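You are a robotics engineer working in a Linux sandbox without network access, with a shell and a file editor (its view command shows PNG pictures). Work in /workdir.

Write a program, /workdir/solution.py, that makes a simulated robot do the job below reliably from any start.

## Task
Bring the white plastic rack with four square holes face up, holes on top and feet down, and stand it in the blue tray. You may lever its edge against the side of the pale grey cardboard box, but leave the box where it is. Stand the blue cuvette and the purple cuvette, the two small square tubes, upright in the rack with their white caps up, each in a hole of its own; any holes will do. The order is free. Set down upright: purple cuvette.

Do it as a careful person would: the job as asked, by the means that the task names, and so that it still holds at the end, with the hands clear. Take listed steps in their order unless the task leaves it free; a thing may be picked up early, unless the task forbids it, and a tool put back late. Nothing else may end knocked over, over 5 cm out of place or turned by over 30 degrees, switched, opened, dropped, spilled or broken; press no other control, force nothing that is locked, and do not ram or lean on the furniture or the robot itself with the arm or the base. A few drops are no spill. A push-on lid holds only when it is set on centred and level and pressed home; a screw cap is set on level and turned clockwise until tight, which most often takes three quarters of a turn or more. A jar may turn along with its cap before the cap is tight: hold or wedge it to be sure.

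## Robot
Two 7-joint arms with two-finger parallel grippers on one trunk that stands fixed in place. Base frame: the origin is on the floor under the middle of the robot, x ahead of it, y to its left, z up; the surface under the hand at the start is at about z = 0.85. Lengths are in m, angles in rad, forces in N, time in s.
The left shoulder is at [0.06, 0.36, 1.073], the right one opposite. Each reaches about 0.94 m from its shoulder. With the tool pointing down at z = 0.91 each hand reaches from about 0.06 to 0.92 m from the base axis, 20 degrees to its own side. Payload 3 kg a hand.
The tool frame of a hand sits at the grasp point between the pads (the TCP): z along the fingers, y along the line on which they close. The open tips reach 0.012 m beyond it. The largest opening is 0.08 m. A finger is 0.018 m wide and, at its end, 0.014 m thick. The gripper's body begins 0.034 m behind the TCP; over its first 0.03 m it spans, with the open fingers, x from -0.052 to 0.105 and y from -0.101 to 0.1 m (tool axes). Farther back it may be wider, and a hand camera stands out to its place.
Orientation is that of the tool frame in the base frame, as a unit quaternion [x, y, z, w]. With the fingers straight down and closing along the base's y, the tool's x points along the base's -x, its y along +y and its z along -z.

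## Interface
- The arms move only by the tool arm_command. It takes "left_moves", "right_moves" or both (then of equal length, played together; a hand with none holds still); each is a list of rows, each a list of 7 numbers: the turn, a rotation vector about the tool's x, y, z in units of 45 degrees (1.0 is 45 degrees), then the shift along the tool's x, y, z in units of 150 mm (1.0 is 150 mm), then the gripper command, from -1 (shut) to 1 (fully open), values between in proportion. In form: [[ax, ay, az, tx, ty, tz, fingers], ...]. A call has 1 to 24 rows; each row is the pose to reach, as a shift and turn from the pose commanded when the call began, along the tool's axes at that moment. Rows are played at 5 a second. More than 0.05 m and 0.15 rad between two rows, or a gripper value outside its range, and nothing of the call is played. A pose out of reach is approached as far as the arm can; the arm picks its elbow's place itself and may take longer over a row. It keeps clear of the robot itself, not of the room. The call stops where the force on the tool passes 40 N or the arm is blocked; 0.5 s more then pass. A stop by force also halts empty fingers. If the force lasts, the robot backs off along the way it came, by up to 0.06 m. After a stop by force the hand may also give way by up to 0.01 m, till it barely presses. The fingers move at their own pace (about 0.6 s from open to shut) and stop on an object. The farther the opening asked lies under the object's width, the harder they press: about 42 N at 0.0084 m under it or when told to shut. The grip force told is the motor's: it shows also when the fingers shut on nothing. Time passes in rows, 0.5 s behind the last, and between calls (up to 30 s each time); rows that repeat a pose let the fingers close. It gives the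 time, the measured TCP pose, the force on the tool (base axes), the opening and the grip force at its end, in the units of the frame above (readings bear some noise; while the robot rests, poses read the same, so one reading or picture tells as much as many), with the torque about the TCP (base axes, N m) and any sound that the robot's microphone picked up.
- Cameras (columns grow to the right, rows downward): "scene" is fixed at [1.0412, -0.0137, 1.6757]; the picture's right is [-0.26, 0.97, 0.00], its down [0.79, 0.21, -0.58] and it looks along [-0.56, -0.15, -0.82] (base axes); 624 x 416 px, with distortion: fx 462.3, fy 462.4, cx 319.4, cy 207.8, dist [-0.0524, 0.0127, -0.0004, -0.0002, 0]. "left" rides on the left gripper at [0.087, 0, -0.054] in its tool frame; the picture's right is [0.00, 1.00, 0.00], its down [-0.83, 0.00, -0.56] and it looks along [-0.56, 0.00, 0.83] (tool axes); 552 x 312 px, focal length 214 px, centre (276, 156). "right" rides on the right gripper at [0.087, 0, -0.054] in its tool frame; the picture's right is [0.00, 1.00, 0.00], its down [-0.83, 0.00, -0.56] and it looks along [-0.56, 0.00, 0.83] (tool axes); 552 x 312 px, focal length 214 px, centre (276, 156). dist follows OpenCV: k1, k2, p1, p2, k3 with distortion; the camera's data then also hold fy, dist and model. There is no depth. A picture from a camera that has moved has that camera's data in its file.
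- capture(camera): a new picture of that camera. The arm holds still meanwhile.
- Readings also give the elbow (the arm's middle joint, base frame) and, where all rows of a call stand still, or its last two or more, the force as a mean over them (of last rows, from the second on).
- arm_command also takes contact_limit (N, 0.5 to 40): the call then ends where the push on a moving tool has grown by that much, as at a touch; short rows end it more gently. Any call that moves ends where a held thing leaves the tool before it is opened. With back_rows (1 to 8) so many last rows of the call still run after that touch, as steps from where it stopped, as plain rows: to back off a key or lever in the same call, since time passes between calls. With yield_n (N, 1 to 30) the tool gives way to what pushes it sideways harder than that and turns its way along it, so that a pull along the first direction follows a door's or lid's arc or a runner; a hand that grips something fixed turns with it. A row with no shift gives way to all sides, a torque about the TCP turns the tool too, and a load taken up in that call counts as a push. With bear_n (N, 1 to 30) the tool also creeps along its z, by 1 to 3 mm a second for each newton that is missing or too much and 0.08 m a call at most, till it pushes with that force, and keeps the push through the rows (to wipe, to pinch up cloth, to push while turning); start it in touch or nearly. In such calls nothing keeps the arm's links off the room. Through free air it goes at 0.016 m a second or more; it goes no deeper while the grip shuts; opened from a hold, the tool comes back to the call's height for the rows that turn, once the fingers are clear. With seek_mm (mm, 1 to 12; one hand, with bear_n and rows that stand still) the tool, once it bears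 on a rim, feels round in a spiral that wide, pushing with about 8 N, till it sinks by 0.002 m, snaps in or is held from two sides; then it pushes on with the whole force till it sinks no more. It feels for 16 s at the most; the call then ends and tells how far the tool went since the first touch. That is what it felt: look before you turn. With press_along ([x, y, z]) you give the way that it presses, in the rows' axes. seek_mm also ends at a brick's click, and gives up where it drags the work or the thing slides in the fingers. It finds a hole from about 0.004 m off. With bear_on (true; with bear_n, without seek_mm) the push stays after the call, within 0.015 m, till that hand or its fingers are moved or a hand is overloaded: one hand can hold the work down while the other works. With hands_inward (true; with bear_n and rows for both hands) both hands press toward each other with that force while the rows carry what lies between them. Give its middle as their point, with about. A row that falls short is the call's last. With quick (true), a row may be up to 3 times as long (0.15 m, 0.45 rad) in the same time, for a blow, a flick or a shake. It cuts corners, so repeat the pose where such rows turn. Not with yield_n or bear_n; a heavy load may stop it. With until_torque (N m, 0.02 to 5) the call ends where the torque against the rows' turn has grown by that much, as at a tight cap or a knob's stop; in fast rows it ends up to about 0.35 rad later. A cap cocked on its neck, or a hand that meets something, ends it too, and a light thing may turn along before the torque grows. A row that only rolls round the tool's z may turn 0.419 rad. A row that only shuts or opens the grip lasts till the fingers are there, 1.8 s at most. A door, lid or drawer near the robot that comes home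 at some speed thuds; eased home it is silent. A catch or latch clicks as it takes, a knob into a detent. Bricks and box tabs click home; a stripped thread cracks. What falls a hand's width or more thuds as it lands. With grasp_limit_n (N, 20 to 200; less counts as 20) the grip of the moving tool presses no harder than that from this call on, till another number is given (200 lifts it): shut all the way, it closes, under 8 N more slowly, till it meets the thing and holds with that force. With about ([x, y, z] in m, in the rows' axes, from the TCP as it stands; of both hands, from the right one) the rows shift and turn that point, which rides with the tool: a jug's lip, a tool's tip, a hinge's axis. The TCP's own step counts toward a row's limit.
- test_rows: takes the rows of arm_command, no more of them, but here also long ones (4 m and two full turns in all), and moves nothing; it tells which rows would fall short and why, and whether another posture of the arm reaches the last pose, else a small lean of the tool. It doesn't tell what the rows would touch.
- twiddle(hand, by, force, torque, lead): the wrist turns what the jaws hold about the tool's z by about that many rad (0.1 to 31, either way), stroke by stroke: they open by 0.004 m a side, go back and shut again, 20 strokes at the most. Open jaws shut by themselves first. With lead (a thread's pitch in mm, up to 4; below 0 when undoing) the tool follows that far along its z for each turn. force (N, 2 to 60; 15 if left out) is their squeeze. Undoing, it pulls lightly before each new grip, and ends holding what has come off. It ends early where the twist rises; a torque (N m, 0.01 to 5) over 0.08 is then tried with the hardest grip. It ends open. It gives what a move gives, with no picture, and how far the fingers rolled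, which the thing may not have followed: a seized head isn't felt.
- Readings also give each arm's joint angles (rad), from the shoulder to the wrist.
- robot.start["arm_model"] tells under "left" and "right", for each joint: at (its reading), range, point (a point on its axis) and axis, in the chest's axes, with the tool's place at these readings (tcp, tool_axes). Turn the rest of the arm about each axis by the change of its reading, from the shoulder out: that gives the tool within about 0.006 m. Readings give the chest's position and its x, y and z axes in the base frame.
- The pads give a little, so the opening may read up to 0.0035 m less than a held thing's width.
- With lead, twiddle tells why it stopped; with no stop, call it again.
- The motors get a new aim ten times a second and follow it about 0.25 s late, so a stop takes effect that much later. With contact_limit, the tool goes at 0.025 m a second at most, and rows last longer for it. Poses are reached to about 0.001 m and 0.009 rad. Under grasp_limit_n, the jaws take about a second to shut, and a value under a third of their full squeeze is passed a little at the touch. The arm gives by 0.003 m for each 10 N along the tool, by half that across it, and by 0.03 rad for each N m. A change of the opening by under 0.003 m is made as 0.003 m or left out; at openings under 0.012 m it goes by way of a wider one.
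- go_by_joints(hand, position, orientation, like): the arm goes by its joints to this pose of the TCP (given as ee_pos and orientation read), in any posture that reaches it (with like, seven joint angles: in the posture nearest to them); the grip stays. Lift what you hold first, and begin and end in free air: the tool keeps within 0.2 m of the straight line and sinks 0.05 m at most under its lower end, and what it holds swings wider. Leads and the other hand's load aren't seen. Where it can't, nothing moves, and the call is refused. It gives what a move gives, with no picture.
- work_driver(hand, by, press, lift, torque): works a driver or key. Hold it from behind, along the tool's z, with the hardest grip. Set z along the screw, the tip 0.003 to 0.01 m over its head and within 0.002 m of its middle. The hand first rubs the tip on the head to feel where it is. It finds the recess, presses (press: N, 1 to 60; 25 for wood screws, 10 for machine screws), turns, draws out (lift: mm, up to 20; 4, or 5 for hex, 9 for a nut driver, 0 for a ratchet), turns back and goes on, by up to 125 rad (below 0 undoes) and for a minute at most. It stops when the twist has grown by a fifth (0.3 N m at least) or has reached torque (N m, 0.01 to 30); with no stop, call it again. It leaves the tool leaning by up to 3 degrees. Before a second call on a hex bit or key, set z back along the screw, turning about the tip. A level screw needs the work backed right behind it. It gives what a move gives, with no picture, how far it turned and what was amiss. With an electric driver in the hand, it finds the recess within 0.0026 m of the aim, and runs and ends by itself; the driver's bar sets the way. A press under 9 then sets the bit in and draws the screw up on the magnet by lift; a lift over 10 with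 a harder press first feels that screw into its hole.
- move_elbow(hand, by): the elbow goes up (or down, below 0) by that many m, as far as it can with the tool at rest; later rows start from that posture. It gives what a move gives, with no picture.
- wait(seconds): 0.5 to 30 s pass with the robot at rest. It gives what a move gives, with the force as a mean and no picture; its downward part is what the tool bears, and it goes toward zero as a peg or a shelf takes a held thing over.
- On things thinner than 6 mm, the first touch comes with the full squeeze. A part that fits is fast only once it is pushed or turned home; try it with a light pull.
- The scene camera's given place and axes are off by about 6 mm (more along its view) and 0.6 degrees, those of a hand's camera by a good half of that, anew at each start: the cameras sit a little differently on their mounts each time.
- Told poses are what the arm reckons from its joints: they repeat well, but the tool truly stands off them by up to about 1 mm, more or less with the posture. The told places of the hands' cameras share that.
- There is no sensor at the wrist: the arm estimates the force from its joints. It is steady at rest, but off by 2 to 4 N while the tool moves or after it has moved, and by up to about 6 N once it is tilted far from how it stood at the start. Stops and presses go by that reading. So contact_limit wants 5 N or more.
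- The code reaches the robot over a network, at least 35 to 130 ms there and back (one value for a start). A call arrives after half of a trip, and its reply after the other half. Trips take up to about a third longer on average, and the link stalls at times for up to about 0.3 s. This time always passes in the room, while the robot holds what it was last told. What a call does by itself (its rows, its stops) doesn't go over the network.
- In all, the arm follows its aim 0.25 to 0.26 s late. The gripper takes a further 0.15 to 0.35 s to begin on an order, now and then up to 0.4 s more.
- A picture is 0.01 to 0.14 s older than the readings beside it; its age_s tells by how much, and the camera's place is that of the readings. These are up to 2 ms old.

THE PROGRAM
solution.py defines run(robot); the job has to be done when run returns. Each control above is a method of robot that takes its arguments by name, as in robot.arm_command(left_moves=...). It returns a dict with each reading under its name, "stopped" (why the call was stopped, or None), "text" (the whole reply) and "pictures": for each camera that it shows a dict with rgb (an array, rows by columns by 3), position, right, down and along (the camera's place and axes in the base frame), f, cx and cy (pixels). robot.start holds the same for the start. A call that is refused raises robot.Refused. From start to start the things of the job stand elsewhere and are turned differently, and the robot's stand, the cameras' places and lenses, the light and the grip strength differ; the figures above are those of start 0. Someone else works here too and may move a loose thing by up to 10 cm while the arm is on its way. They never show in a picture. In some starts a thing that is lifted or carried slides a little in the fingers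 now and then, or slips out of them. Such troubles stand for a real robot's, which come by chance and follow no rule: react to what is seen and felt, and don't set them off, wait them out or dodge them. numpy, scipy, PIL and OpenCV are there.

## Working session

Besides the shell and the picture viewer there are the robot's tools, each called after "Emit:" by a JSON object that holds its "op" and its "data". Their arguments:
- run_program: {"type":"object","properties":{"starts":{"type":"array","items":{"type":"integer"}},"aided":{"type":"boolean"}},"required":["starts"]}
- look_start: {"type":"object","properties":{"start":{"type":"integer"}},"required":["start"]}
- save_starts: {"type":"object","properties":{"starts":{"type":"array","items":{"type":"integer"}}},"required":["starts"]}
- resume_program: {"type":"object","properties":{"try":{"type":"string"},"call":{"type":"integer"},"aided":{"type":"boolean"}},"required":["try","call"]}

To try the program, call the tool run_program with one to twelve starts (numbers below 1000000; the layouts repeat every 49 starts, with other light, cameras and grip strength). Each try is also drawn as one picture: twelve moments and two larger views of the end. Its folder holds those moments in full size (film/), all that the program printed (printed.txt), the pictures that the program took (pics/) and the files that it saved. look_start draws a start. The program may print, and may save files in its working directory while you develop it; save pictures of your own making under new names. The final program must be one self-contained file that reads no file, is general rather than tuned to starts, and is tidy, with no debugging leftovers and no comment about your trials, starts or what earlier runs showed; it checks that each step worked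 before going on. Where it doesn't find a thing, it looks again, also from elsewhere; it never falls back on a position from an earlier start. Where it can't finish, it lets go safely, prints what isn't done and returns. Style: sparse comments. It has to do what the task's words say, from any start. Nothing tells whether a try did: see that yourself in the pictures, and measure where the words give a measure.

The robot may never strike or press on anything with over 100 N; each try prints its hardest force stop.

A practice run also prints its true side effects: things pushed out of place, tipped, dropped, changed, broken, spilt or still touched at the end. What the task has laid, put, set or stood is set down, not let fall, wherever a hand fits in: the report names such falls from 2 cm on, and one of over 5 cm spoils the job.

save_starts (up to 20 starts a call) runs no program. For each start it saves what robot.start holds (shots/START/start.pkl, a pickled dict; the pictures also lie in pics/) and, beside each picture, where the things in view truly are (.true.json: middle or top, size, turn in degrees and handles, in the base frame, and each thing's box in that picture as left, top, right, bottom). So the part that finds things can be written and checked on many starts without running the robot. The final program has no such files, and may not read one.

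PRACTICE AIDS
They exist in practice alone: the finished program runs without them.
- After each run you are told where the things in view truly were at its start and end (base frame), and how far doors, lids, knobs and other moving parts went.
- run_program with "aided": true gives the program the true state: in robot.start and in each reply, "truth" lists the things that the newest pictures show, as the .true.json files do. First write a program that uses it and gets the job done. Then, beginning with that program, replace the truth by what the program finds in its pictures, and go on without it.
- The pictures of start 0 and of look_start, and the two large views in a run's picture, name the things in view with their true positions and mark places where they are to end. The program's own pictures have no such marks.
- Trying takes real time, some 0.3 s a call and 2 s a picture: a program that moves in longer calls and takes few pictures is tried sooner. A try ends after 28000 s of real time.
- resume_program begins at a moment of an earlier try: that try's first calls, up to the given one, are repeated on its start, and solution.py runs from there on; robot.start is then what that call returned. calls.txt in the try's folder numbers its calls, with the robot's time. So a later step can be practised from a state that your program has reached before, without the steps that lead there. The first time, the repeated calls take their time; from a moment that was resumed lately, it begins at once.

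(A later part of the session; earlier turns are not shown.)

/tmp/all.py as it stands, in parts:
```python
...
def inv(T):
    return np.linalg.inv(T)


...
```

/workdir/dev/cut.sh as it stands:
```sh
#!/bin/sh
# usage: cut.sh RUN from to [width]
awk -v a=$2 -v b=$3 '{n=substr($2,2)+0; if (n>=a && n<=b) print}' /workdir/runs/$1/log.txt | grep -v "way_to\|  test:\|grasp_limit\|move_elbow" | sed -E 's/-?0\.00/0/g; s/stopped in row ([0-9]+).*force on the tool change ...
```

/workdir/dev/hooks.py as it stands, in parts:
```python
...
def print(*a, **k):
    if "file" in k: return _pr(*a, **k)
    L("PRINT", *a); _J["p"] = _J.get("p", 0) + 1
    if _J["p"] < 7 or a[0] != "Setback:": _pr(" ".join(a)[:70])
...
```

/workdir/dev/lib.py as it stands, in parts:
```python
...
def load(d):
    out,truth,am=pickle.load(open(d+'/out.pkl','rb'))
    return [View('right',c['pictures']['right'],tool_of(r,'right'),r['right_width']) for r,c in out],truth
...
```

Emit:
{"op": "run_program", "data": {"starts": [45,34,12,81,0,1,3,5,8,10], "aided": true}}

```text
start 45: the program ran to its end; ended at 545 s after 416 calls; force stops 0; side effects: none; picture: runs/021_start45/film.png
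truly, at the start (base frame, m): cuvette rack middle [0.698, -0.2, 0.923], turned 180.0 degrees; coupon tray top [0.782, 0.009, 0.854], turned -176.0 degrees; blue cuvette middle [0.51, -0.124, 0.856], turned -180.0 degrees; purple cuvette middle [0.53, -0.244, 0.856], turned -180.0 degrees
truly, at the end (base frame, m): cuvette rack middle [0.767, 0.008, 0.864], turned 4.0 degrees; coupon tray top [0.782, 0.009, 0.854], turned -176.0 degrees; blue cuvette middle [0.717, 0.004, 0.883], turned -176.0 degrees; purple cuvette middle [0.749, 0.007, 0.883], turned 94.0 degrees
truly, parts that move: prism spectrometer telescope turns from 0 (shut) to 70 (open) degrees: 0 at the start, 0 to 0 on the way, 0 at the end; corner counter second cupboard door turns from 0 (shut) to 105 (open) degrees: 0 at the start, 0 to 0 on the way, 0 at the end
Setback: the blue has left the fingers
Setback: the purple has left the fingers
Setback: the purple has left the fingers
Setback: the purple has left the fingers
Setback: the purple is not seen where it was
Done: the rack stands in the tray with both cuvettes in it.

start 34: the program ran to its end; ended at 259 s after 183 calls; force stops 0; side effects: none; picture: runs/021_start34/film.png
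truly, at the start (base frame, m): cuvette rack middle [0.644, -0.193, 0.922], turned 180.0 degrees; coupon tray top [0.442, 0.07, 0.854], turned -91.0 degrees; blue cuvette middle [0.46, -0.124, 0.856], turned -180.0 degrees; purple cuvette middle [0.48, -0.244, 0.856], turned -180.0 degrees; prism spectrometer telescope middle [0.681, 0.29, 1.041], turned to 0.0 degrees (shut 0.0, open 70.0); blue specimen tray middle [0.442, 0.07, 0.858], turned -91.0 degrees; spectrometer cover middle [0.805, 0.297, 0.997], its own corners [[1.005, 0.551, 0.906], [0.616, 0.385, 0.854], [0.517, 0.115, 0.85], [1.1, 0.215, 0.85]], 42% lying open; box of spare lamps middle [0.751, -0.2, 0.91], turned -90.0 degrees
truly, at the end (base frame, m): cuvette rack middle [0.442, 0.071, 0.864], turned 89.0 degrees; coupon tray top [0.442, 0.07, 0.854], turned -91.0 degrees; blue cuvette middle [0.441, 0.02, 0.883], turned -1.0 degrees; purple cuvette middle [0.443, 0.087, 0.883], turned -1.0 degrees; prism spectrometer telescope middle [0.681, 0.29, 1.041], turned to 0.0 degrees (shut 0.0, open 70.0)
truly, parts that move: prism spectrometer telescope turns from 0 (shut) to 70 (open) degrees: 0 at the start, 0 to 0 on the way, 0 at the end
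Setback: the hand falls short of its goal
Setback: the arm was stopped: stopped in row 13 (right hand): the arm 
Done: the rack stands in the tray with both cuvettes in it.

start 12: the program ran to its end; ended at 319 s after 220 calls; force stops 0; side effects: none; picture: runs/021_start12/film.png
truly, at the start (base frame, m): cuvette rack middle [0.694, -0.243, 0.922], turned 180.0 degrees; coupon tray top [0.522, -0.035, 0.854], turned -168.0 degrees; blue cuvette middle [0.51, -0.174, 0.856], turned -180.0 degrees; purple cuvette middle [0.53, -0.294, 0.856], turned -180.0 degrees; prism spectrometer telescope middle [0.731, 0.24, 1.041], turned to 0.0 degrees (shut 0.0, open 70.0); blue specimen tray middle [0.522, -0.035, 0.858], turned -168.0 degrees; spectrometer cover middle [0.855, 0.247, 0.997], its own corners [[1.055, 0.501, 0.906], [0.666, 0.335, 0.854], [0.567, 0.065, 0.85], [1.15, 0.165, 0.85]], 42% lying open
truly, at the end (base frame, m): cuvette rack middle [0.507, -0.037, 0.864], turned -168.0 degrees; coupon tray top [0.522, -0.035, 0.854], turned -168.0 degrees; blue cuvette middle [0.557, -0.027, 0.883], turned 102.0 degrees; purple cuvette middle [0.491, -0.04, 0.883], turned 101.0 degrees
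truly, parts that move: prism spectrometer telescope turns from 0 (shut) to 70 (open) degrees: 0 at the start, 0 to 0 on the way, 0 at the end
Setback: the blue is no longer over its hole
Done: the rack stands in the tray with both cuvettes in it.

start 81: the program ran to its end; ended at 267 s after 194 calls; force stops 0; side effects: none; picture: runs/021_start81/film.png
truly, at the start (base frame, m): cuvette rack middle [0.698, -0.2, 0.923], turned 180.0 degrees; coupon tray top [0.8, 0.013, 0.854], turned 176.0 degrees; blue cuvette middle [0.51, -0.124, 0.856], turned -180.0 degrees; purple cuvette middle [0.53, -0.244, 0.856], turned -180.0 degrees; prism spectrometer telescope middle [0.731, 0.29, 1.041], turned to 0.0 degrees (shut 0.0, open 70.0); box of spare lamps middle [0.8, -0.2, 0.91], turned -90.0 degrees; blue specimen tray middle [0.8, 0.013, 0.858], turned 176.0 degrees; spectrometer cover middle [0.855, 0.297, 0.997], its own corners [[1.054, 0.551, 0.906], [0.666, 0.385, 0.854], [0.567, 0.115, 0.85], [1.15, 0.215, 0.85]], 42% lying open
truly, at the end (base frame, m): cuvette rack middle [0.786, 0.014, 0.864], turned -3.0 degrees; coupon tray top [0.8, 0.013, 0.854], turned 176.0 degrees; blue cuvette middle [0.735, 0.017, 0.883], turned 87.0 degrees; purple cuvette middle [0.769, 0.015, 0.883], turned 178.0 degrees
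truly, parts that move: prism spectrometer telescope turns from 0 (shut) to 70 (open) degrees: 0 at the start, 0 to 0 on the way, 0 at the end
Done: the rack stands in the tray with both cuvettes in it.

start 0: the program ran to its end; ended at 371 s after 255 calls; force stops 1, the hardest at 40 N; side effects: none; picture: runs/021_start0/film.png
truly, at the start (base frame, m): cuvette rack middle [0.698, -0.2, 0.923], turned 180.0 degrees; coupon tray top [0.657, -0.015, 0.854], turned 175.0 degrees; blue cuvette middle [0.51, -0.124, 0.856], turned -180.0 degrees; purple cuvette middle [0.53, -0.244, 0.856], turned -180.0 degrees; prism spectrometer telescope middle [0.731, 0.29, 1.041], turned to 0.0 degrees (shut 0.0, open 70.0); blue specimen tray middle [0.657, -0.015, 0.858], turned 175.0 degrees
truly, at the end (base frame, m): cuvette rack middle [0.643, -0.014, 0.864], turned 174.0 degrees; coupon tray top [0.658, -0.013, 0.854], turned 175.0 degrees; blue cuvette middle [0.66, -0.015, 0.883], turned 174.0 degrees; purple cuvette middle [0.592, -0.008, 0.883], turned 85.0 degrees
truly, parts that move: prism spectrometer telescope turns from 0 (shut) to 70 (open) degrees: 0 at the start, 0 to 0 on the way, 0 at the end
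Setback: the purple has left the fingers
Setback: the purple has left the fingers
Done: the rack stands in the tray with both cuvettes in it.

start 1: the program ran to its end; ended at 234 s after 168 calls; force stops 0; side effects: none; picture: runs/021_start1/film.png
truly, at the start (base frame, m): cuvette rack middle [0.698, -0.2, 0.923], turned 180.0 degrees; coupon tray top [0.593, 0.009, 0.854], turned 167.0 degrees; blue cuvette middle [0.51, -0.124, 0.856], turned 180.0 degrees; purple cuvette middle [0.53, -0.244, 0.856], turned 180.0 degrees; blue specimen tray middle [0.593, 0.009, 0.858], turned 167.0 degrees; box of spare lamps middle [0.8, -0.2, 0.91], turned -90.0 degrees
truly, at the end (base frame, m): cuvette rack middle [0.59, 0.009, 0.864], turned 167.0 degrees; coupon tray top [0.593, 0.009, 0.854], turned 167.0 degrees; blue cuvette middle [0.574, 0.013, 0.883], turned 77.0 degrees; purple cuvette middle [0.641, -0.003, 0.883], turned 77.0 degrees
truly, parts that move: prism spectrometer telescope turns from 0 (shut) to 70 (open) degrees: 0 at the start, 0 to 0 on the way, 0 at the end; corner counter second cupboard door turns from 0 (shut) to 105 (open) degrees: 0 at the start, 0 to 0 on the way, 0 at the end
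Done: the rack stands in the tray with both cuvettes in it.

start 3: the program ran to its end; ended at 260 s after 179 calls; force stops 0; side effects: none; picture: runs/021_start3/film.png
truly, at the start (base frame, m): cuvette rack middle [0.698, -0.2, 0.923], turned 180.0 degrees; coupon tray top [0.555, 0.009, 0.854], turned 175.0 degrees; blue cuvette middle [0.51, -0.124, 0.856], turned -180.0 degrees; purple cuvette middle [0.53, -0.244, 0.856], turned -180.0 degrees; prism spectrometer telescope middle [0.731, 0.29, 1.041], turned to 0.0 degrees (shut 0.0, open 70.0); spectrometer cover middle [0.855, 0.297, 0.997], its own corners [[1.054, 0.551, 0.906], [0.666, 0.385, 0.854], [0.567, 0.115, 0.85], [1.15, 0.215, 0.85]], 42% lying open; blue specimen tray middle [0.555, 0.009, 0.858], turned 175.0 degrees; prism spectrometer middle [0.968, 0.305, 0.99], turned -180.0 degrees; box of spare lamps middle [0.8, -0.2, 0.91], turned -90.0 degrees
truly, at the end (base frame, m): cuvette rack middle [0.554, 0.002, 0.864], turned 174.0 degrees; coupon tray top [0.554, -0.003, 0.854], turned 174.0 degrees; blue cuvette middle [0.605, -0.002, 0.883], turned 174.0 degrees; purple cuvette middle [0.538, 0.003, 0.883], turned -5.0 degrees
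truly, parts that move: prism spectrometer telescope turns from 0 (shut) to 70 (open) degrees: 0 at the start, 0 to 0 on the way, 0 at the end
Setback: the blue is not seen where it was
Done: the rack stands in the tray with both cuvettes in it.

start 5: the program ran to its end; ended at 276 s after 207 calls; force stops 0; side effects: none; picture: runs/021_start5/film.png
truly, at the start (base frame, m): cuvette rack middle [0.694, -0.193, 0.922], turned 180.0 degrees; coupon tray top [0.623, 0.016, 0.854], turned -9.0 degrees; blue cuvette middle [0.51, -0.124, 0.856], turned -180.0 degrees; purple cuvette middle [0.53, -0.244, 0.856], turned -180.0 degrees; prism spectrometer telescope middle [0.731, 0.29, 1.041], turned to 0.0 degrees (shut 0.0, open 70.0); blue specimen tray middle [0.623, 0.016, 0.858], turned -9.0 degrees; spectrometer cover middle [0.855, 0.297, 0.997], its own corners [[1.055, 0.551, 0.906], [0.666, 0.385, 0.854], [0.567, 0.115, 0.85], [1.15, 0.215, 0.85]], 42% lying open
truly, at the end (base frame, m): cuvette rack middle [0.623, 0.017, 0.864], turned 170.0 degrees; coupon tray top [0.623, 0.017, 0.854], turned -9.0 degrees; blue cuvette middle [0.639, 0.015, 0.883], turned 170.0 degrees; purple cuvette middle [0.573, 0.025, 0.883], turned -100.0 degrees
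truly, parts that move: prism spectrometer telescope turns from 0 (shut) to 70 (open) degrees: 0 at the start, 0 to 0 on the way, 0 at the end
Setback: the purple has left the fingers
Done: the rack stands in the tray with both cuvettes in it.

start 8: the program ran to its end; ended at 281 s after 181 calls; force stops 0; side effects: none; picture: runs/021_start8/film.png
truly, at the start (base frame, m): cuvette rack middle [0.698, -0.25, 0.923], turned 180.0 degrees; coupon tray top [0.68, -0.05, 0.854], turned 167.0 degrees; blue cuvette middle [0.51, -0.174, 0.856], turned -180.0 degrees; purple cuvette middle [0.53, -0.294, 0.856], turned -180.0 degrees; prism spectrometer telescope middle [0.731, 0.24, 1.041], turned to 0.0 degrees (shut 0.0, open 70.0); blue specimen tray middle [0.68, -0.05, 0.858], turned 167.0 degrees; spectrometer cover middle [0.855, 0.247, 0.997], its own corners [[1.054, 0.501, 0.906], [0.666, 0.335, 0.854], [0.567, 0.065, 0.85], [1.15, 0.165, 0.85]], 42% lying open
truly, at the end (base frame, m): cuvette rack middle [0.68, -0.05, 0.864], turned -13.0 degrees; coupon tray top [0.68, -0.05, 0.854], turned 167.0 degrees; blue cuvette middle [0.63, -0.039, 0.883], turned 77.0 degrees; purple cuvette middle [0.696, -0.055, 0.883], turned 77.0 degrees
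truly, parts that move: prism spectrometer telescope turns from 0 (shut) to 70 (open) degrees: 0 at the start, 0 to 0 on the way, 0 at the end
Setback: the fingers did not close squarely on the blue
Done: the rack stands in the tray with both cuvettes in it.

start 10: the program ran to its end; ended at 250 s after 164 calls; force stops 0; side effects: none; picture: runs/021_start10/film.png
truly, at the start (base frame, m): cuvette rack middle [0.748, -0.25, 0.923], turned 180.0 degrees; coupon tray top [0.519, -0.007, 0.854], turned 84.0 degrees; blue cuvette middle [0.56, -0.174, 0.856], turned -180.0 degrees; purple cuvette middle [0.58, -0.294, 0.856], turned -180.0 degrees; prism spectrometer telescope middle [0.781, 0.24, 1.041], turned to 0.0 degrees (shut 0.0, open 70.0); blue specimen tray middle [0.519, -0.007, 0.858], turned 84.0 degrees
truly, at the end (base frame, m): cuvette rack middle [0.519, -0.007, 0.864], turned -96.0 degrees; coupon tray top [0.519, -0.007, 0.854], turned 84.0 degrees; blue cuvette middle [0.521, 0.01, 0.883], turned 175.0 degrees; purple cuvette middle [0.515, -0.056, 0.883], turned 84.0 degrees
truly, parts that move: prism spectrometer telescope turns from 0 (shut) to 70 (open) degrees: 0 at the start, 0 to 0 on the way, 0 at the end
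Done: the rack stands in the tray with both cuvettes in it.
```

```bash
cd /workdir; grep -l leant runs/021*/log.txt; grep -n "PRINT" runs/021_start{0,3,8,12,45,5}/log.txt | cut -c6-120; grep -n "stops so far" runs/021_start0/log.txt | head -1 | cut -c1-400; n=$(grep "stops so far" runs/021_start0/log.txt | head -1 | awk '{print substr($2,2)+0}'); sh dev/cut.sh 021_start0 $((n-14)) $((n+6)) 260
```

```text
runs/021_start34/log.txt
021_start0/log.txt:115: 196.0 c130 PRINT Setback: the purple has left the fingers
021_start0/log.txt:138: 229.1 c155 PRINT Setback: the purple has left the fingers
021_start0/log.txt:237: 371.3 c255 PRINT Done: the rack stands in the tray with both cuvettes in it.
021_start3/log.txt:28:  73.5 c050 PRINT Setback: the blue is not seen where it was
021_start3/log.txt:85: 259.7 c179 PRINT Done: the rack stands in the tray with both cuvettes in it.
021_start8/log.txt:27:  83.1 c053 PRINT Setback: the fingers did not close squarely on the blue
021_start8/log.txt:86: 280.8 c181 PRINT Done: the rack stands in the tray with both cuvettes in it.
021_start12/log.txt:46: 116.6 c082 PRINT Setback: the blue is no longer over its hole
021_start12/log.txt:112: 318.5 c220 PRINT Done: the rack stands in the tray with both cuvettes in it.
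021_start45/log.txt:30:  88.3 c060 PRINT Setback: the blue has left the fingers
021_start45/log.txt:74: 206.1 c138 PRINT Setback: the purple has left the fingers
021_start45/log.txt:103: 279.9 c210 PRINT Setback: the purple has left the fingers
021_start45/log.txt:114: 312.2 c246 PRINT Setback: the purple has left the fingers
021_start45/log.txt:146: 392.1 c311 PRINT Setback: the purple is not seen where it was
021_start45/log.txt:204: 544.8 c416 PRINT Done: the rack stands in the tray with both cuvettes in it.
021_start5/log.txt:76: 187.0 c141 PRINT Setback: the purple has left the fingers
021_start5/log.txt:108: 275.8 c207 PRINT Done: the rack stands in the tray with both cuvettes in it.
21:  58.8 c041    arm_command right {} z0.8682 e1.24 w0.0320 0.0 [0.2, 0.4, -0.1] ['stops so far: 1, the hardest at 40 N', 'stopped in row 1 (right hand): the force on the tool passed its limit at 40 N (the readings are from after the stop); the commanded pose is now the measured one']
 43.1 c030 in_hand rack (0.3 0.1 4.3|x -0.97 0 -0.26 z 0.26 0 -0.97) d[ 0.4 0.1 -0.2] r[ 0.1 0.3 -0.2] q0.77/75 ERR[-0.1 -0.4 -0.5] tilt65 [1.4s]
 43.1 c031 plan_place right tray (642.6 -13.8 864.0|x 1.00 -0.09 0 z 0 0 1.00) tool (644.0 -14.0 903.5|x -0.96 0.09 0.26 z -0.26 0.02 -0.97) top 1.032 
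 52.1 c035 in_hand rack (0.8 -0.2 5.0|x -0.97 0.01 -0.26 z 0.26 0 -0.97) d[ 0.5 -0.3 0.7] r[ 0.2 -0. -0. ] q0.85/76 ERR[ 0.1 0.1 -0.8] tilt0 
 52.1 c035 refit tray d[-0.2 -0.2 -0.5] r[-0. -0.1 -0.2] q0.95/60 ERR[ 0.3 -0.3 -0.2] tilt0 
 52.1 c036 right {9} z0.8772 e1.25 w0.0320 41.7 [1.6, 0.3, -1.4] []
 55.8 c039 in_hand rack (0.7 -0.4 4.8|x -0.97 0 -0.26 z 0.26 0.01 -0.97) d[-0.1 -0.2 -0.2] r[0.2 0.1 0.2] q0.84/76 ERR[ 0.4 -0.2 -1.1] tilt0 
 55.8 c040 right {6} z0.8681 e1.24 w0.0320 42.0 [-0.6, 0.3, 0.7] ["touch 11
 58.8 c040 lower 0.0 
 58.8 c041 right {} z0.8682 e1.24 w0.0320 0.0 [0.2, 0.4, -0.1] ['stops so far: 1, the hardest at 40 N', 'stopped in row 1 (right hand): the force on the tool passed its limit at 40 N (the readings are from after the stop); the commanded pose is now the measure
 59.7 c042 right {} z0.8682 e1.24 w0.0699 0.0 [0.5, 0.4, -0.8] ['stops so far: 1, the hardest at 40 N']
 61.6 c043 right {} z0.9214 e1.25 w0.0699 0.1 [1.6, -0.7, -2.0] ['stops so far: 1, the hardest at 40 N']
 63.2 c044 refit rack d[ 0.9 -0.2 0.2] r[-0. -0. -0.3] q0.92/128 ERR[ 0.3 -0.1 -0.4] tilt0 
 63.2 c045 plan_pick right blue at (510.2 -124.1 856.6|x -0.01 1.00 0 z 0 0 1.00) tool (510.0 -102.0 865.9|x -0.01 0.91 -0.42 z 0 -0.42 -0.91) grip (-16.2 0.0 17.7|x 0.91 0 -0.42 z -0.42 0 -0.91) open 0.031 
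 63.2 c046 right {} z0.9159 e1.31 w0.0311 0.1 [-1.0, 2.0, -1.2] ['stops so far: 1, the hardest at 40 N']
 67.7 c047 refit purple d[6.7 3.6 1.3] r[ 0. -0.1 57.9] q0.33/40 ERR[7. 3.7 1.8] tilt89 
 67.7 c047 seek purple 1v (592.6 -9.1 882.7|x 0 0 1.00 z -1.00 0.10 0) q0/0 ERR[ 62.6 234.9 26.7] tilt89 
 67.7 c047 refit blue d[-0.1 -0. -0.1] r[0. 0. 1.1] q0.81/52 ERR[ 0.1 -0.1 0.5] tilt89 
```

```bash
cd /workdir && sh dev/cut.sh 021_start3 40 62 230; echo; sh dev/cut.sh 021_start8 44 66 230;  echo; sh dev/cut.sh 021_start12 66 96 200; OMP_NUM_THREADS=1 python3 - <<'E'
import pickle, numpy as np
d,am=pickle.load(open('runs/021_start3/dump.pkl','rb'))
last=None
for x in d:
    t=x['truth'].get('blue specimen tray')
    if t and t['centre']!=last: print(x['n'],t['centre'],end='; '); last=t['centre']
E
```

```text
 60.0 c042 refit rack d[-0.4 -7. -0.6] r[-0.4 -0.2 -0.2] q0.91/128 ERR[ 0.4 -0.7 -1. ] tilt0 
 60.0 c043 plan_pick right blue at (510.4 -124.9 856.3|x 0 1.00 0 z 0 0 1.00) tool (510.4 -103.6 865.1|x 0 0.97 -0.26 z 0 -0.26 -0.97) grip (-18.3 -0.0 14.0|x 0.97 0 -0.26 z -0.26 0 -0.97) open 0.031 
 73.5 c050 refit purple d[ 0.1 -2.8 0.1] r[ 0. -0. -0.1] q0.22/49 ERR[ 0.4 -3.2 0.6] tilt89 
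 73.5 c050 seek purple 1v (503.5 6.4 881.7|x -0.01 0.01 1.00 z -1.00 0.10 -0.01) q0/0 ERR[-26.5 250.4 25.7] tilt89 
 73.5 c050 refit blue d[ 15.7 -13.5 0.1] r[-0.1 -0.4 17.5] q0.14/49 ERR[-42.9 48.6 0.4] tilt89 
 73.5 c050 seek blue 1v (515.1 -11.9 871.4|x 0.96 0.15 -0.21 z 0.21 0.07 0.98) q0.26/26 ERR[-53.9 175.1 15.4] tilt89 
 73.5 c050 PRINT Setback: the blue is not seen where it was
 89.6 c062 seek tray 3v (554.5 -3.3 857.6|x -1.00 0.10 0 z 0 0 1.00) q0.98/253 ERR[ 0.5 -0.3 -0.4] tilt0 
 89.6 c062 seek blue 3v (568.7 -187.8 856.4|x 0.09 1.00 0 z 0 0 1.00) q0.95/180 ERR[-0.3 -0.8 0.4] tilt89 
 89.6 c062 identify 3v missing [] box:0.94/48 tray:0.98/253 purple:0.85/172 ERR[ 0.2 -0.2 0.4] tilt89 blue:0.95/180 ERR[-0.3 -0.8 0.4] tilt89 rack:0.82/283 ERR[-0.1 0.2 -0.9] tilt0 undone ['purple', 'blue'] [1.6s]

 68.8 c044 refit rack d[-0.3 0.6 -0.3] r[-0.1 -0.2 -0.2] q0.90/128 ERR[-1. 0.8 -0.6] tilt0 
 68.8 c045 plan_pick right blue at (509.4 -173.8 856.5|x -0.01 1.00 0 z 0 0 1.00) tool (509.2 -151.7 865.9|x -0.01 0.91 -0.42 z 0 -0.42 -0.91) grip (-16.1 0.0 17.8|x 0.91 0 -0.42 z -0.42 0 -0.91) open 0.031 
 72.9 c047 refit purple d[-0.3 -0.6 0. ] r[ 0. -0. 0.8] q0.17/52 ERR[-0.5 0. 0.5] tilt89 
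 72.9 c047 seek purple 1v (728.7 -60.6 882.5|x 0 0 1.00 z 0.97 -0.22 0) q0/0 ERR[198.7 233.4 26.5] tilt89 
 72.9 c047 refit blue d[ 0.3 0.2 -0.1] r[ 0. -0. 0.9] q0.76/52 ERR[-0.2 0.3 0.4] tilt89 
 74.0 c049 right {9} z0.8654 e1.33 w0.0309 0.1 [0.8, 1.3, 1.1] []
 83.1 c053 PRINT Setback: the fingers did not close squarely on the blue
 99.6 c065 seek blue 3v (600.8 -205.3 856.6|x -0.05 1.00 0 z 0 0 1.00) q0.91/154 ERR[-1.2 0.7 0.6] tilt89 
 99.6 c065 identify 3v missing [] box:0.92/37 tray:0.98/213 purple:0.83/164 ERR[-0.2 0.7 0.4] tilt89 blue:0.91/154 ERR[-1.2 0.7 0.6] tilt89 rack:0.86/277 ERR[-0.4 1.3 -0.2] tilt0 undone ['purple', 'blue'] [1.1s]
 99.6 c066 plan_pick right blue at (600.8 -205.3 856.6|x -0.05 1.00 0 z 0 0 1.00) tool (599.8 -183.7 865.6|x -0.05 0.94 -0.34 z 0.02 -0.34 -0.94) grip (-17.3 0.0 15.8|x 0.94 0 -0.34 z -0.34 0 -0.94) open 0.031 

 90.6 c066 plan_pick right blue at (541.4 -189.8 876.0|x 0 0 1.00 z -0.49 -0.87 0) tool (541.4 -189.8 885.0|x 0.87 -0.49 0 z 0 0 -1.00) grip (-0.0 0.0 9.0|x 0 0 -1.00 z 0 1.00 0) open 0.031 
 101.4 c070 refit blue d[-1.5 0.4 0.1] r[-0. -0. -1.9] q0.93/52 ERR[-1. 2.5 0.1] tilt0 
 102.4 c072 right {9} z0.8851 e1.28 w0.0303 0.2 [1.4, 2.4, -0.7] []
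 110.2 c077 in_hand blue (-5.3 -0.2 9.7|x 0.22 0 -0.97 z 0 1.00 0) d[-4.7 -0.2 0.5] r[ 0. -13.1 -0.1] q0.65/25 ERR[ 8.9 -3.5 -0.3] tilt31 
 110.2 c078 plan_place right hole (523.2 -31.9 882.5|x 0 0 1.00 z 0.20 -0.98 0) tool (526.2 -31.4 953.1|x 0.96 0.20 0.22 z 0.22 0.04 -0.98) top 0.953 
 113.7 c080 in_hand blue (-5.7 -0.5 9.9|x 0.23 0 -0.97 z 0 1.00 0) d[-0.4 -0.3 0.2] r[-0.1 -0.2 -0. ] q0.58/27 ERR[8.6 4.3 1.3] tilt43 
 113.7 c080 refit rack d[ 0.2 -0.5 0.2] r[ 0. -0. -0.1] q0.95/73 ERR[-0.2 1.1 -0.3] tilt0 
 113.7 c081 right {9} z0.9161 e1.28 w0.0105 22.2 [0.7, 0.1, -1.9] []
 116.6 c082 in_hand blue (9.9 0.0 1.3|x 0.41 0.01 -0.91 z 0.01 1.00 0.01) d[15.6 0.5 -8.6] r[ 0.5 -11.2 -0.3] q0.69/26 ERR[21.7 6. 14.1] tilt44 
 116.6 c082 refit rack d[-0.2 -0.3 -0.2] r[-0. 0.1 0. ] q0.87/55 ERR[-0.4 0.8 -0.4] tilt0 
 116.6 c082 PRINT Setback: the blue is no longer over its hole
 126.5 c088 in_hand blue (9.3 0.6 1.4|x 0.42 0 -0.91 z 0.01 1.00 0.01) d[-0.7 0.5 0. ] r[-0.1 -0.4 -0. ] q0.62/24 ERR[-22.2 -9.4 7.7] tilt30 
 130.1 c091 in_hand blue (8.4 0.6 1.3|x 0.42 0 -0.91 z 0.01 1.00 0.01) d[-0.9 0. -0.1] r[ 0. -0.2 0. ] q0.64/25 ERR[ -2.4 -21.6 7.6] tilt31 
 133.7 c094 in_hand blue (8.6 -0.1 1.3|x 0.42 0.01 -0.91 z 0.01 1.00 0.01) d[ 0.2 -0.7 0. ] r[0.2 0.3 0. ] q0.64/23 ERR[ 19.3 -11.2 7.5] tilt31 
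 133.7 c094 identify 3v missing [] box:0.93/41 tray:0.98/231 purple:0.64/30 ERR[0.2 2.1 0.2] tilt89 rack:0.85/299 ERR[-0.5 2. -0.4] tilt0 undone ['purple', 'blue'] 
 133.7 c095 plan_place right bench (571.0 -190.0 876.0|x 0 0 1.00 z -0.50 -0.87 0) tool (563.7 -185.8 908.6|x 0.78 -0.46 0.42 z 0.36 -0.22 -0.91) top 0.978 
6 [0.555, 0.009, 0.858]; 42 [0.554, -0.003, 0.858]; 
```

```bash
cd /workdir && awk '{n=substr($2,2)+0; if (n>=29 && n<=42) print}' runs/021_start3/log.txt | sed -E 's/-?0\.00/0/g; s/stopped in row ([0-9]+).*force on the tool changed.*/touch \1/; s/ +/ /g; s/arm_command //' | cut -c1-200; sh dev/cut.sh 021_start12 96 125 200;  OMP_NUM_THREADS=1 python3 dev/show.py /tmp/a.png 4 021_start12 77,226,140,326,300,3m 80,226,140,326,300,3m 82,226,140,326,300,3m 94,226,140,326,300,3m;  OMP_NUM_THREADS=1 python3 - <<'E'
import pickle, numpy as np
d,am=pickle.load(open('runs/021_start12/dump.pkl','rb'))
for x in d:
    t=x['truth'].get('blue cuvette')
    if t and 70<x['n']<112: print(x['n'],x['width'],np.round((np.linalg.inv(x['tool'])@np.r_[t['centre'],1])[:3]*1000),t['tilt'],np.degrees(np.arccos(-x['tool'][2,2])).round())
E
```

```text
 40.4 c029 right {'grasp_limit_n': 40} z0.9259 e1.31 w0.0320 33.2 [0.2, -0.6, 2.1] []
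 43.8 c031 in_hand rack (-0.4 0.3 4.7|x -0.96 0 -0.26 z 0.26 0 -0.96) d[-0. 0.3 0.3] r[ 0. -0.5 0.2] q0.76/74 ERR[ 1.4 -0.8 0.7] tilt65 [1.5s]
 43.8 c032 plan_place right tray (554.7 8.1 864.0|x 1.00 -0.09 0 z 0 0 1.00) tool (555.5 7.7 903.6|x -0.96 0.09 0.26 z -0.26 0.02 -0.96) top 0.991 
 49.1 c034 in_hand rack (-0.2 0.4 4.9|x -0.97 0 -0.25 z 0.25 0 -0.97) d[0.2 0.1 0.2] r[0.1 0.6 0. ] q0.85/74 ERR[ 0.6 -1. -0.6] tilt0 
 49.1 c034 refit tray d[ 0.1 0.2 -0.4] r[-0. -0.1 0. ] q0.94/44 ERR[-0.2 -0.7 -0.8] tilt0 
 49.1 c035 right {'contact_limit': 9} z0.8769 e1.24 w0.0320 33.6 [-0.8, -1.2, -0.1] []
 51.9 c037 in_hand rack (-0.0 0.3 3.8|x -0.97 0 -0.25 z 0.25 0 -0.97) d[ 0.1 -0. -1.1] r[ 0.1 0. -0. ] q0.87/73 ERR[ 1.4 -1. -1.1] tilt0 
 51.9 c038 right {'contact_limit': 6} z0.8682 e1.23 w0.0320 32.7 [0.3, -0.6, 1.8] ["touch 11
 54.8 c038 lower -0.2 
 60.0 c042 refit rack d[-0.4 -7. -0.6] r[-0.4 -0.2 -0.2] q0.91/128 ERR[ 0.4 -0.7 -1. ] tilt0 
 136.6 c097 in_hand blue (9.3 -0.1 0.8|x 0.41 0.01 -0.91 z 0.01 1.00 0.01) d[ 0.7 -0.1 -0.5] r[0. 0.6 0. ] q0.66/23 ERR[16.3 -7.9 17.1] tilt56 
 136.6 c098 right {9} z0.8968 e1.32 w0.0105 22.3 [-0.2, 0.3, -0.5] []
 139.2 c100 in_hand blue (9.4 -0.3 1.3|x 0.41 0.01 -0.91 z 0.01 1.00 0.01) d[ 0.1 -0.2 0.5] r[ 0. -0.2 0. ] q0.63/23 ERR[16.7 -7.8 17.4] tilt55 
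 139.2 c101 right {6} z0.8845 e1.32 w0.0105 21.7 [0.2, -1.5, -0.8] ["touch 12
 142.9 c101 lower 11.6 
 147.9 c105 refit blue d[-6.8 1.7 0.7] r[ -0.2 0.5 -20.4] q0.46/52 ERR[ 15.2 -12.3 20.7] tilt89 
 147.9 c105 seek blue 1v (549.4 -174.0 856.5|x -0.70 0.72 0 z 0 0 1.00) q0.81/52 ERR[0.4 2. 0.5] tilt89 
 147.9 c106 plan_pick right blue at (549.4 -174.0 856.5|x -0.70 0.72 0 z 0 0 1.00) tool (534.6 -158.7 865.1|x -0.67 0.69 -0.26 z 0.18 -0.19 -0.97) grip (-18.3 0.0 13.9|x 0.97 0 -0.26 z -0.26 0 -0.97) 
 155.8 c109 refit blue d[ 0.3 0.7 -0.1] r[ 0. 0. -0.4] q0.91/52 ERR[0.7 2.7 0.4] tilt89 
 156.8 c111 right {9} z0.8653 e1.34 w0.0306 0.0 [1.1, 0.2, -1.5] []
 163.0 c114 in_hand blue (-18.5 -0.0 13.9|x 0.97 0 -0.26 z -0.26 0 -0.97) d[-0.1 -0. -0.3] r[-0. 0.2 0. ] q0.28/14 ERR[0.4 1.6 0.1] tilt89 
 163.0 c115 plan_place right bench (541.0 -190.0 876.0|x 0 0 1.00 z -0.50 -0.87 0) tool (536.5 -197.7 932.4|x 0.13 0.22 0.97 z 0.48 0.84 -0.26) top 0.962 
 169.6 c118 in_hand blue (-18.1 -0.1 15.0|x 0.96 0 -0.27 z -0.27 0 -0.96) d[ 0.3 -0.1 0.8] r[0. 0.5 0. ] q0.68/18 ERR[-0.1 1.8 0.8] tilt2 
 169.6 c119 right {9} z0.9204 e1.36 w0.0122 22.6 [2.0, -1.1, -2.3] []
 172.7 c122 in_hand blue (-18.1 -0.7 14.8|x 0.96 0 -0.27 z -0.27 0 -0.96) d[-0. -0.6 -0.1] r[-0. 0.1 0.1] q0.79/17 ERR[0.1 1.6 0.1] tilt1 
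 172.7 c123 right {6} z0.8978 e1.35 w0.0122 22.2 [3.1, -2.1, 0.7] ["touch 21
 177.7 c123 lower 0.4 
77 0.0105 [-15.   1.   9.] 31 0.0
80 0.0105 [-15.   2.   9.] 43 13.0
82 0.0105 [-15.   2.  10.] 44 13.0
88 0.0105 [-15.  -0.   9.] 30 0.0
91 0.0105 [-13.   0.   9.] 31 0.0
94 0.0105 [-14.   2.   9.] 31 0.0
97 0.0105 [-14.   1.   9.] 56 25.0
100 0.0105 [-14.   1.  10.] 55 24.0
105 0.0507 [-26.  -1.  74.] 89 24.0
109 0.0306 [-19.  -1.  69.] 89 15.0
```

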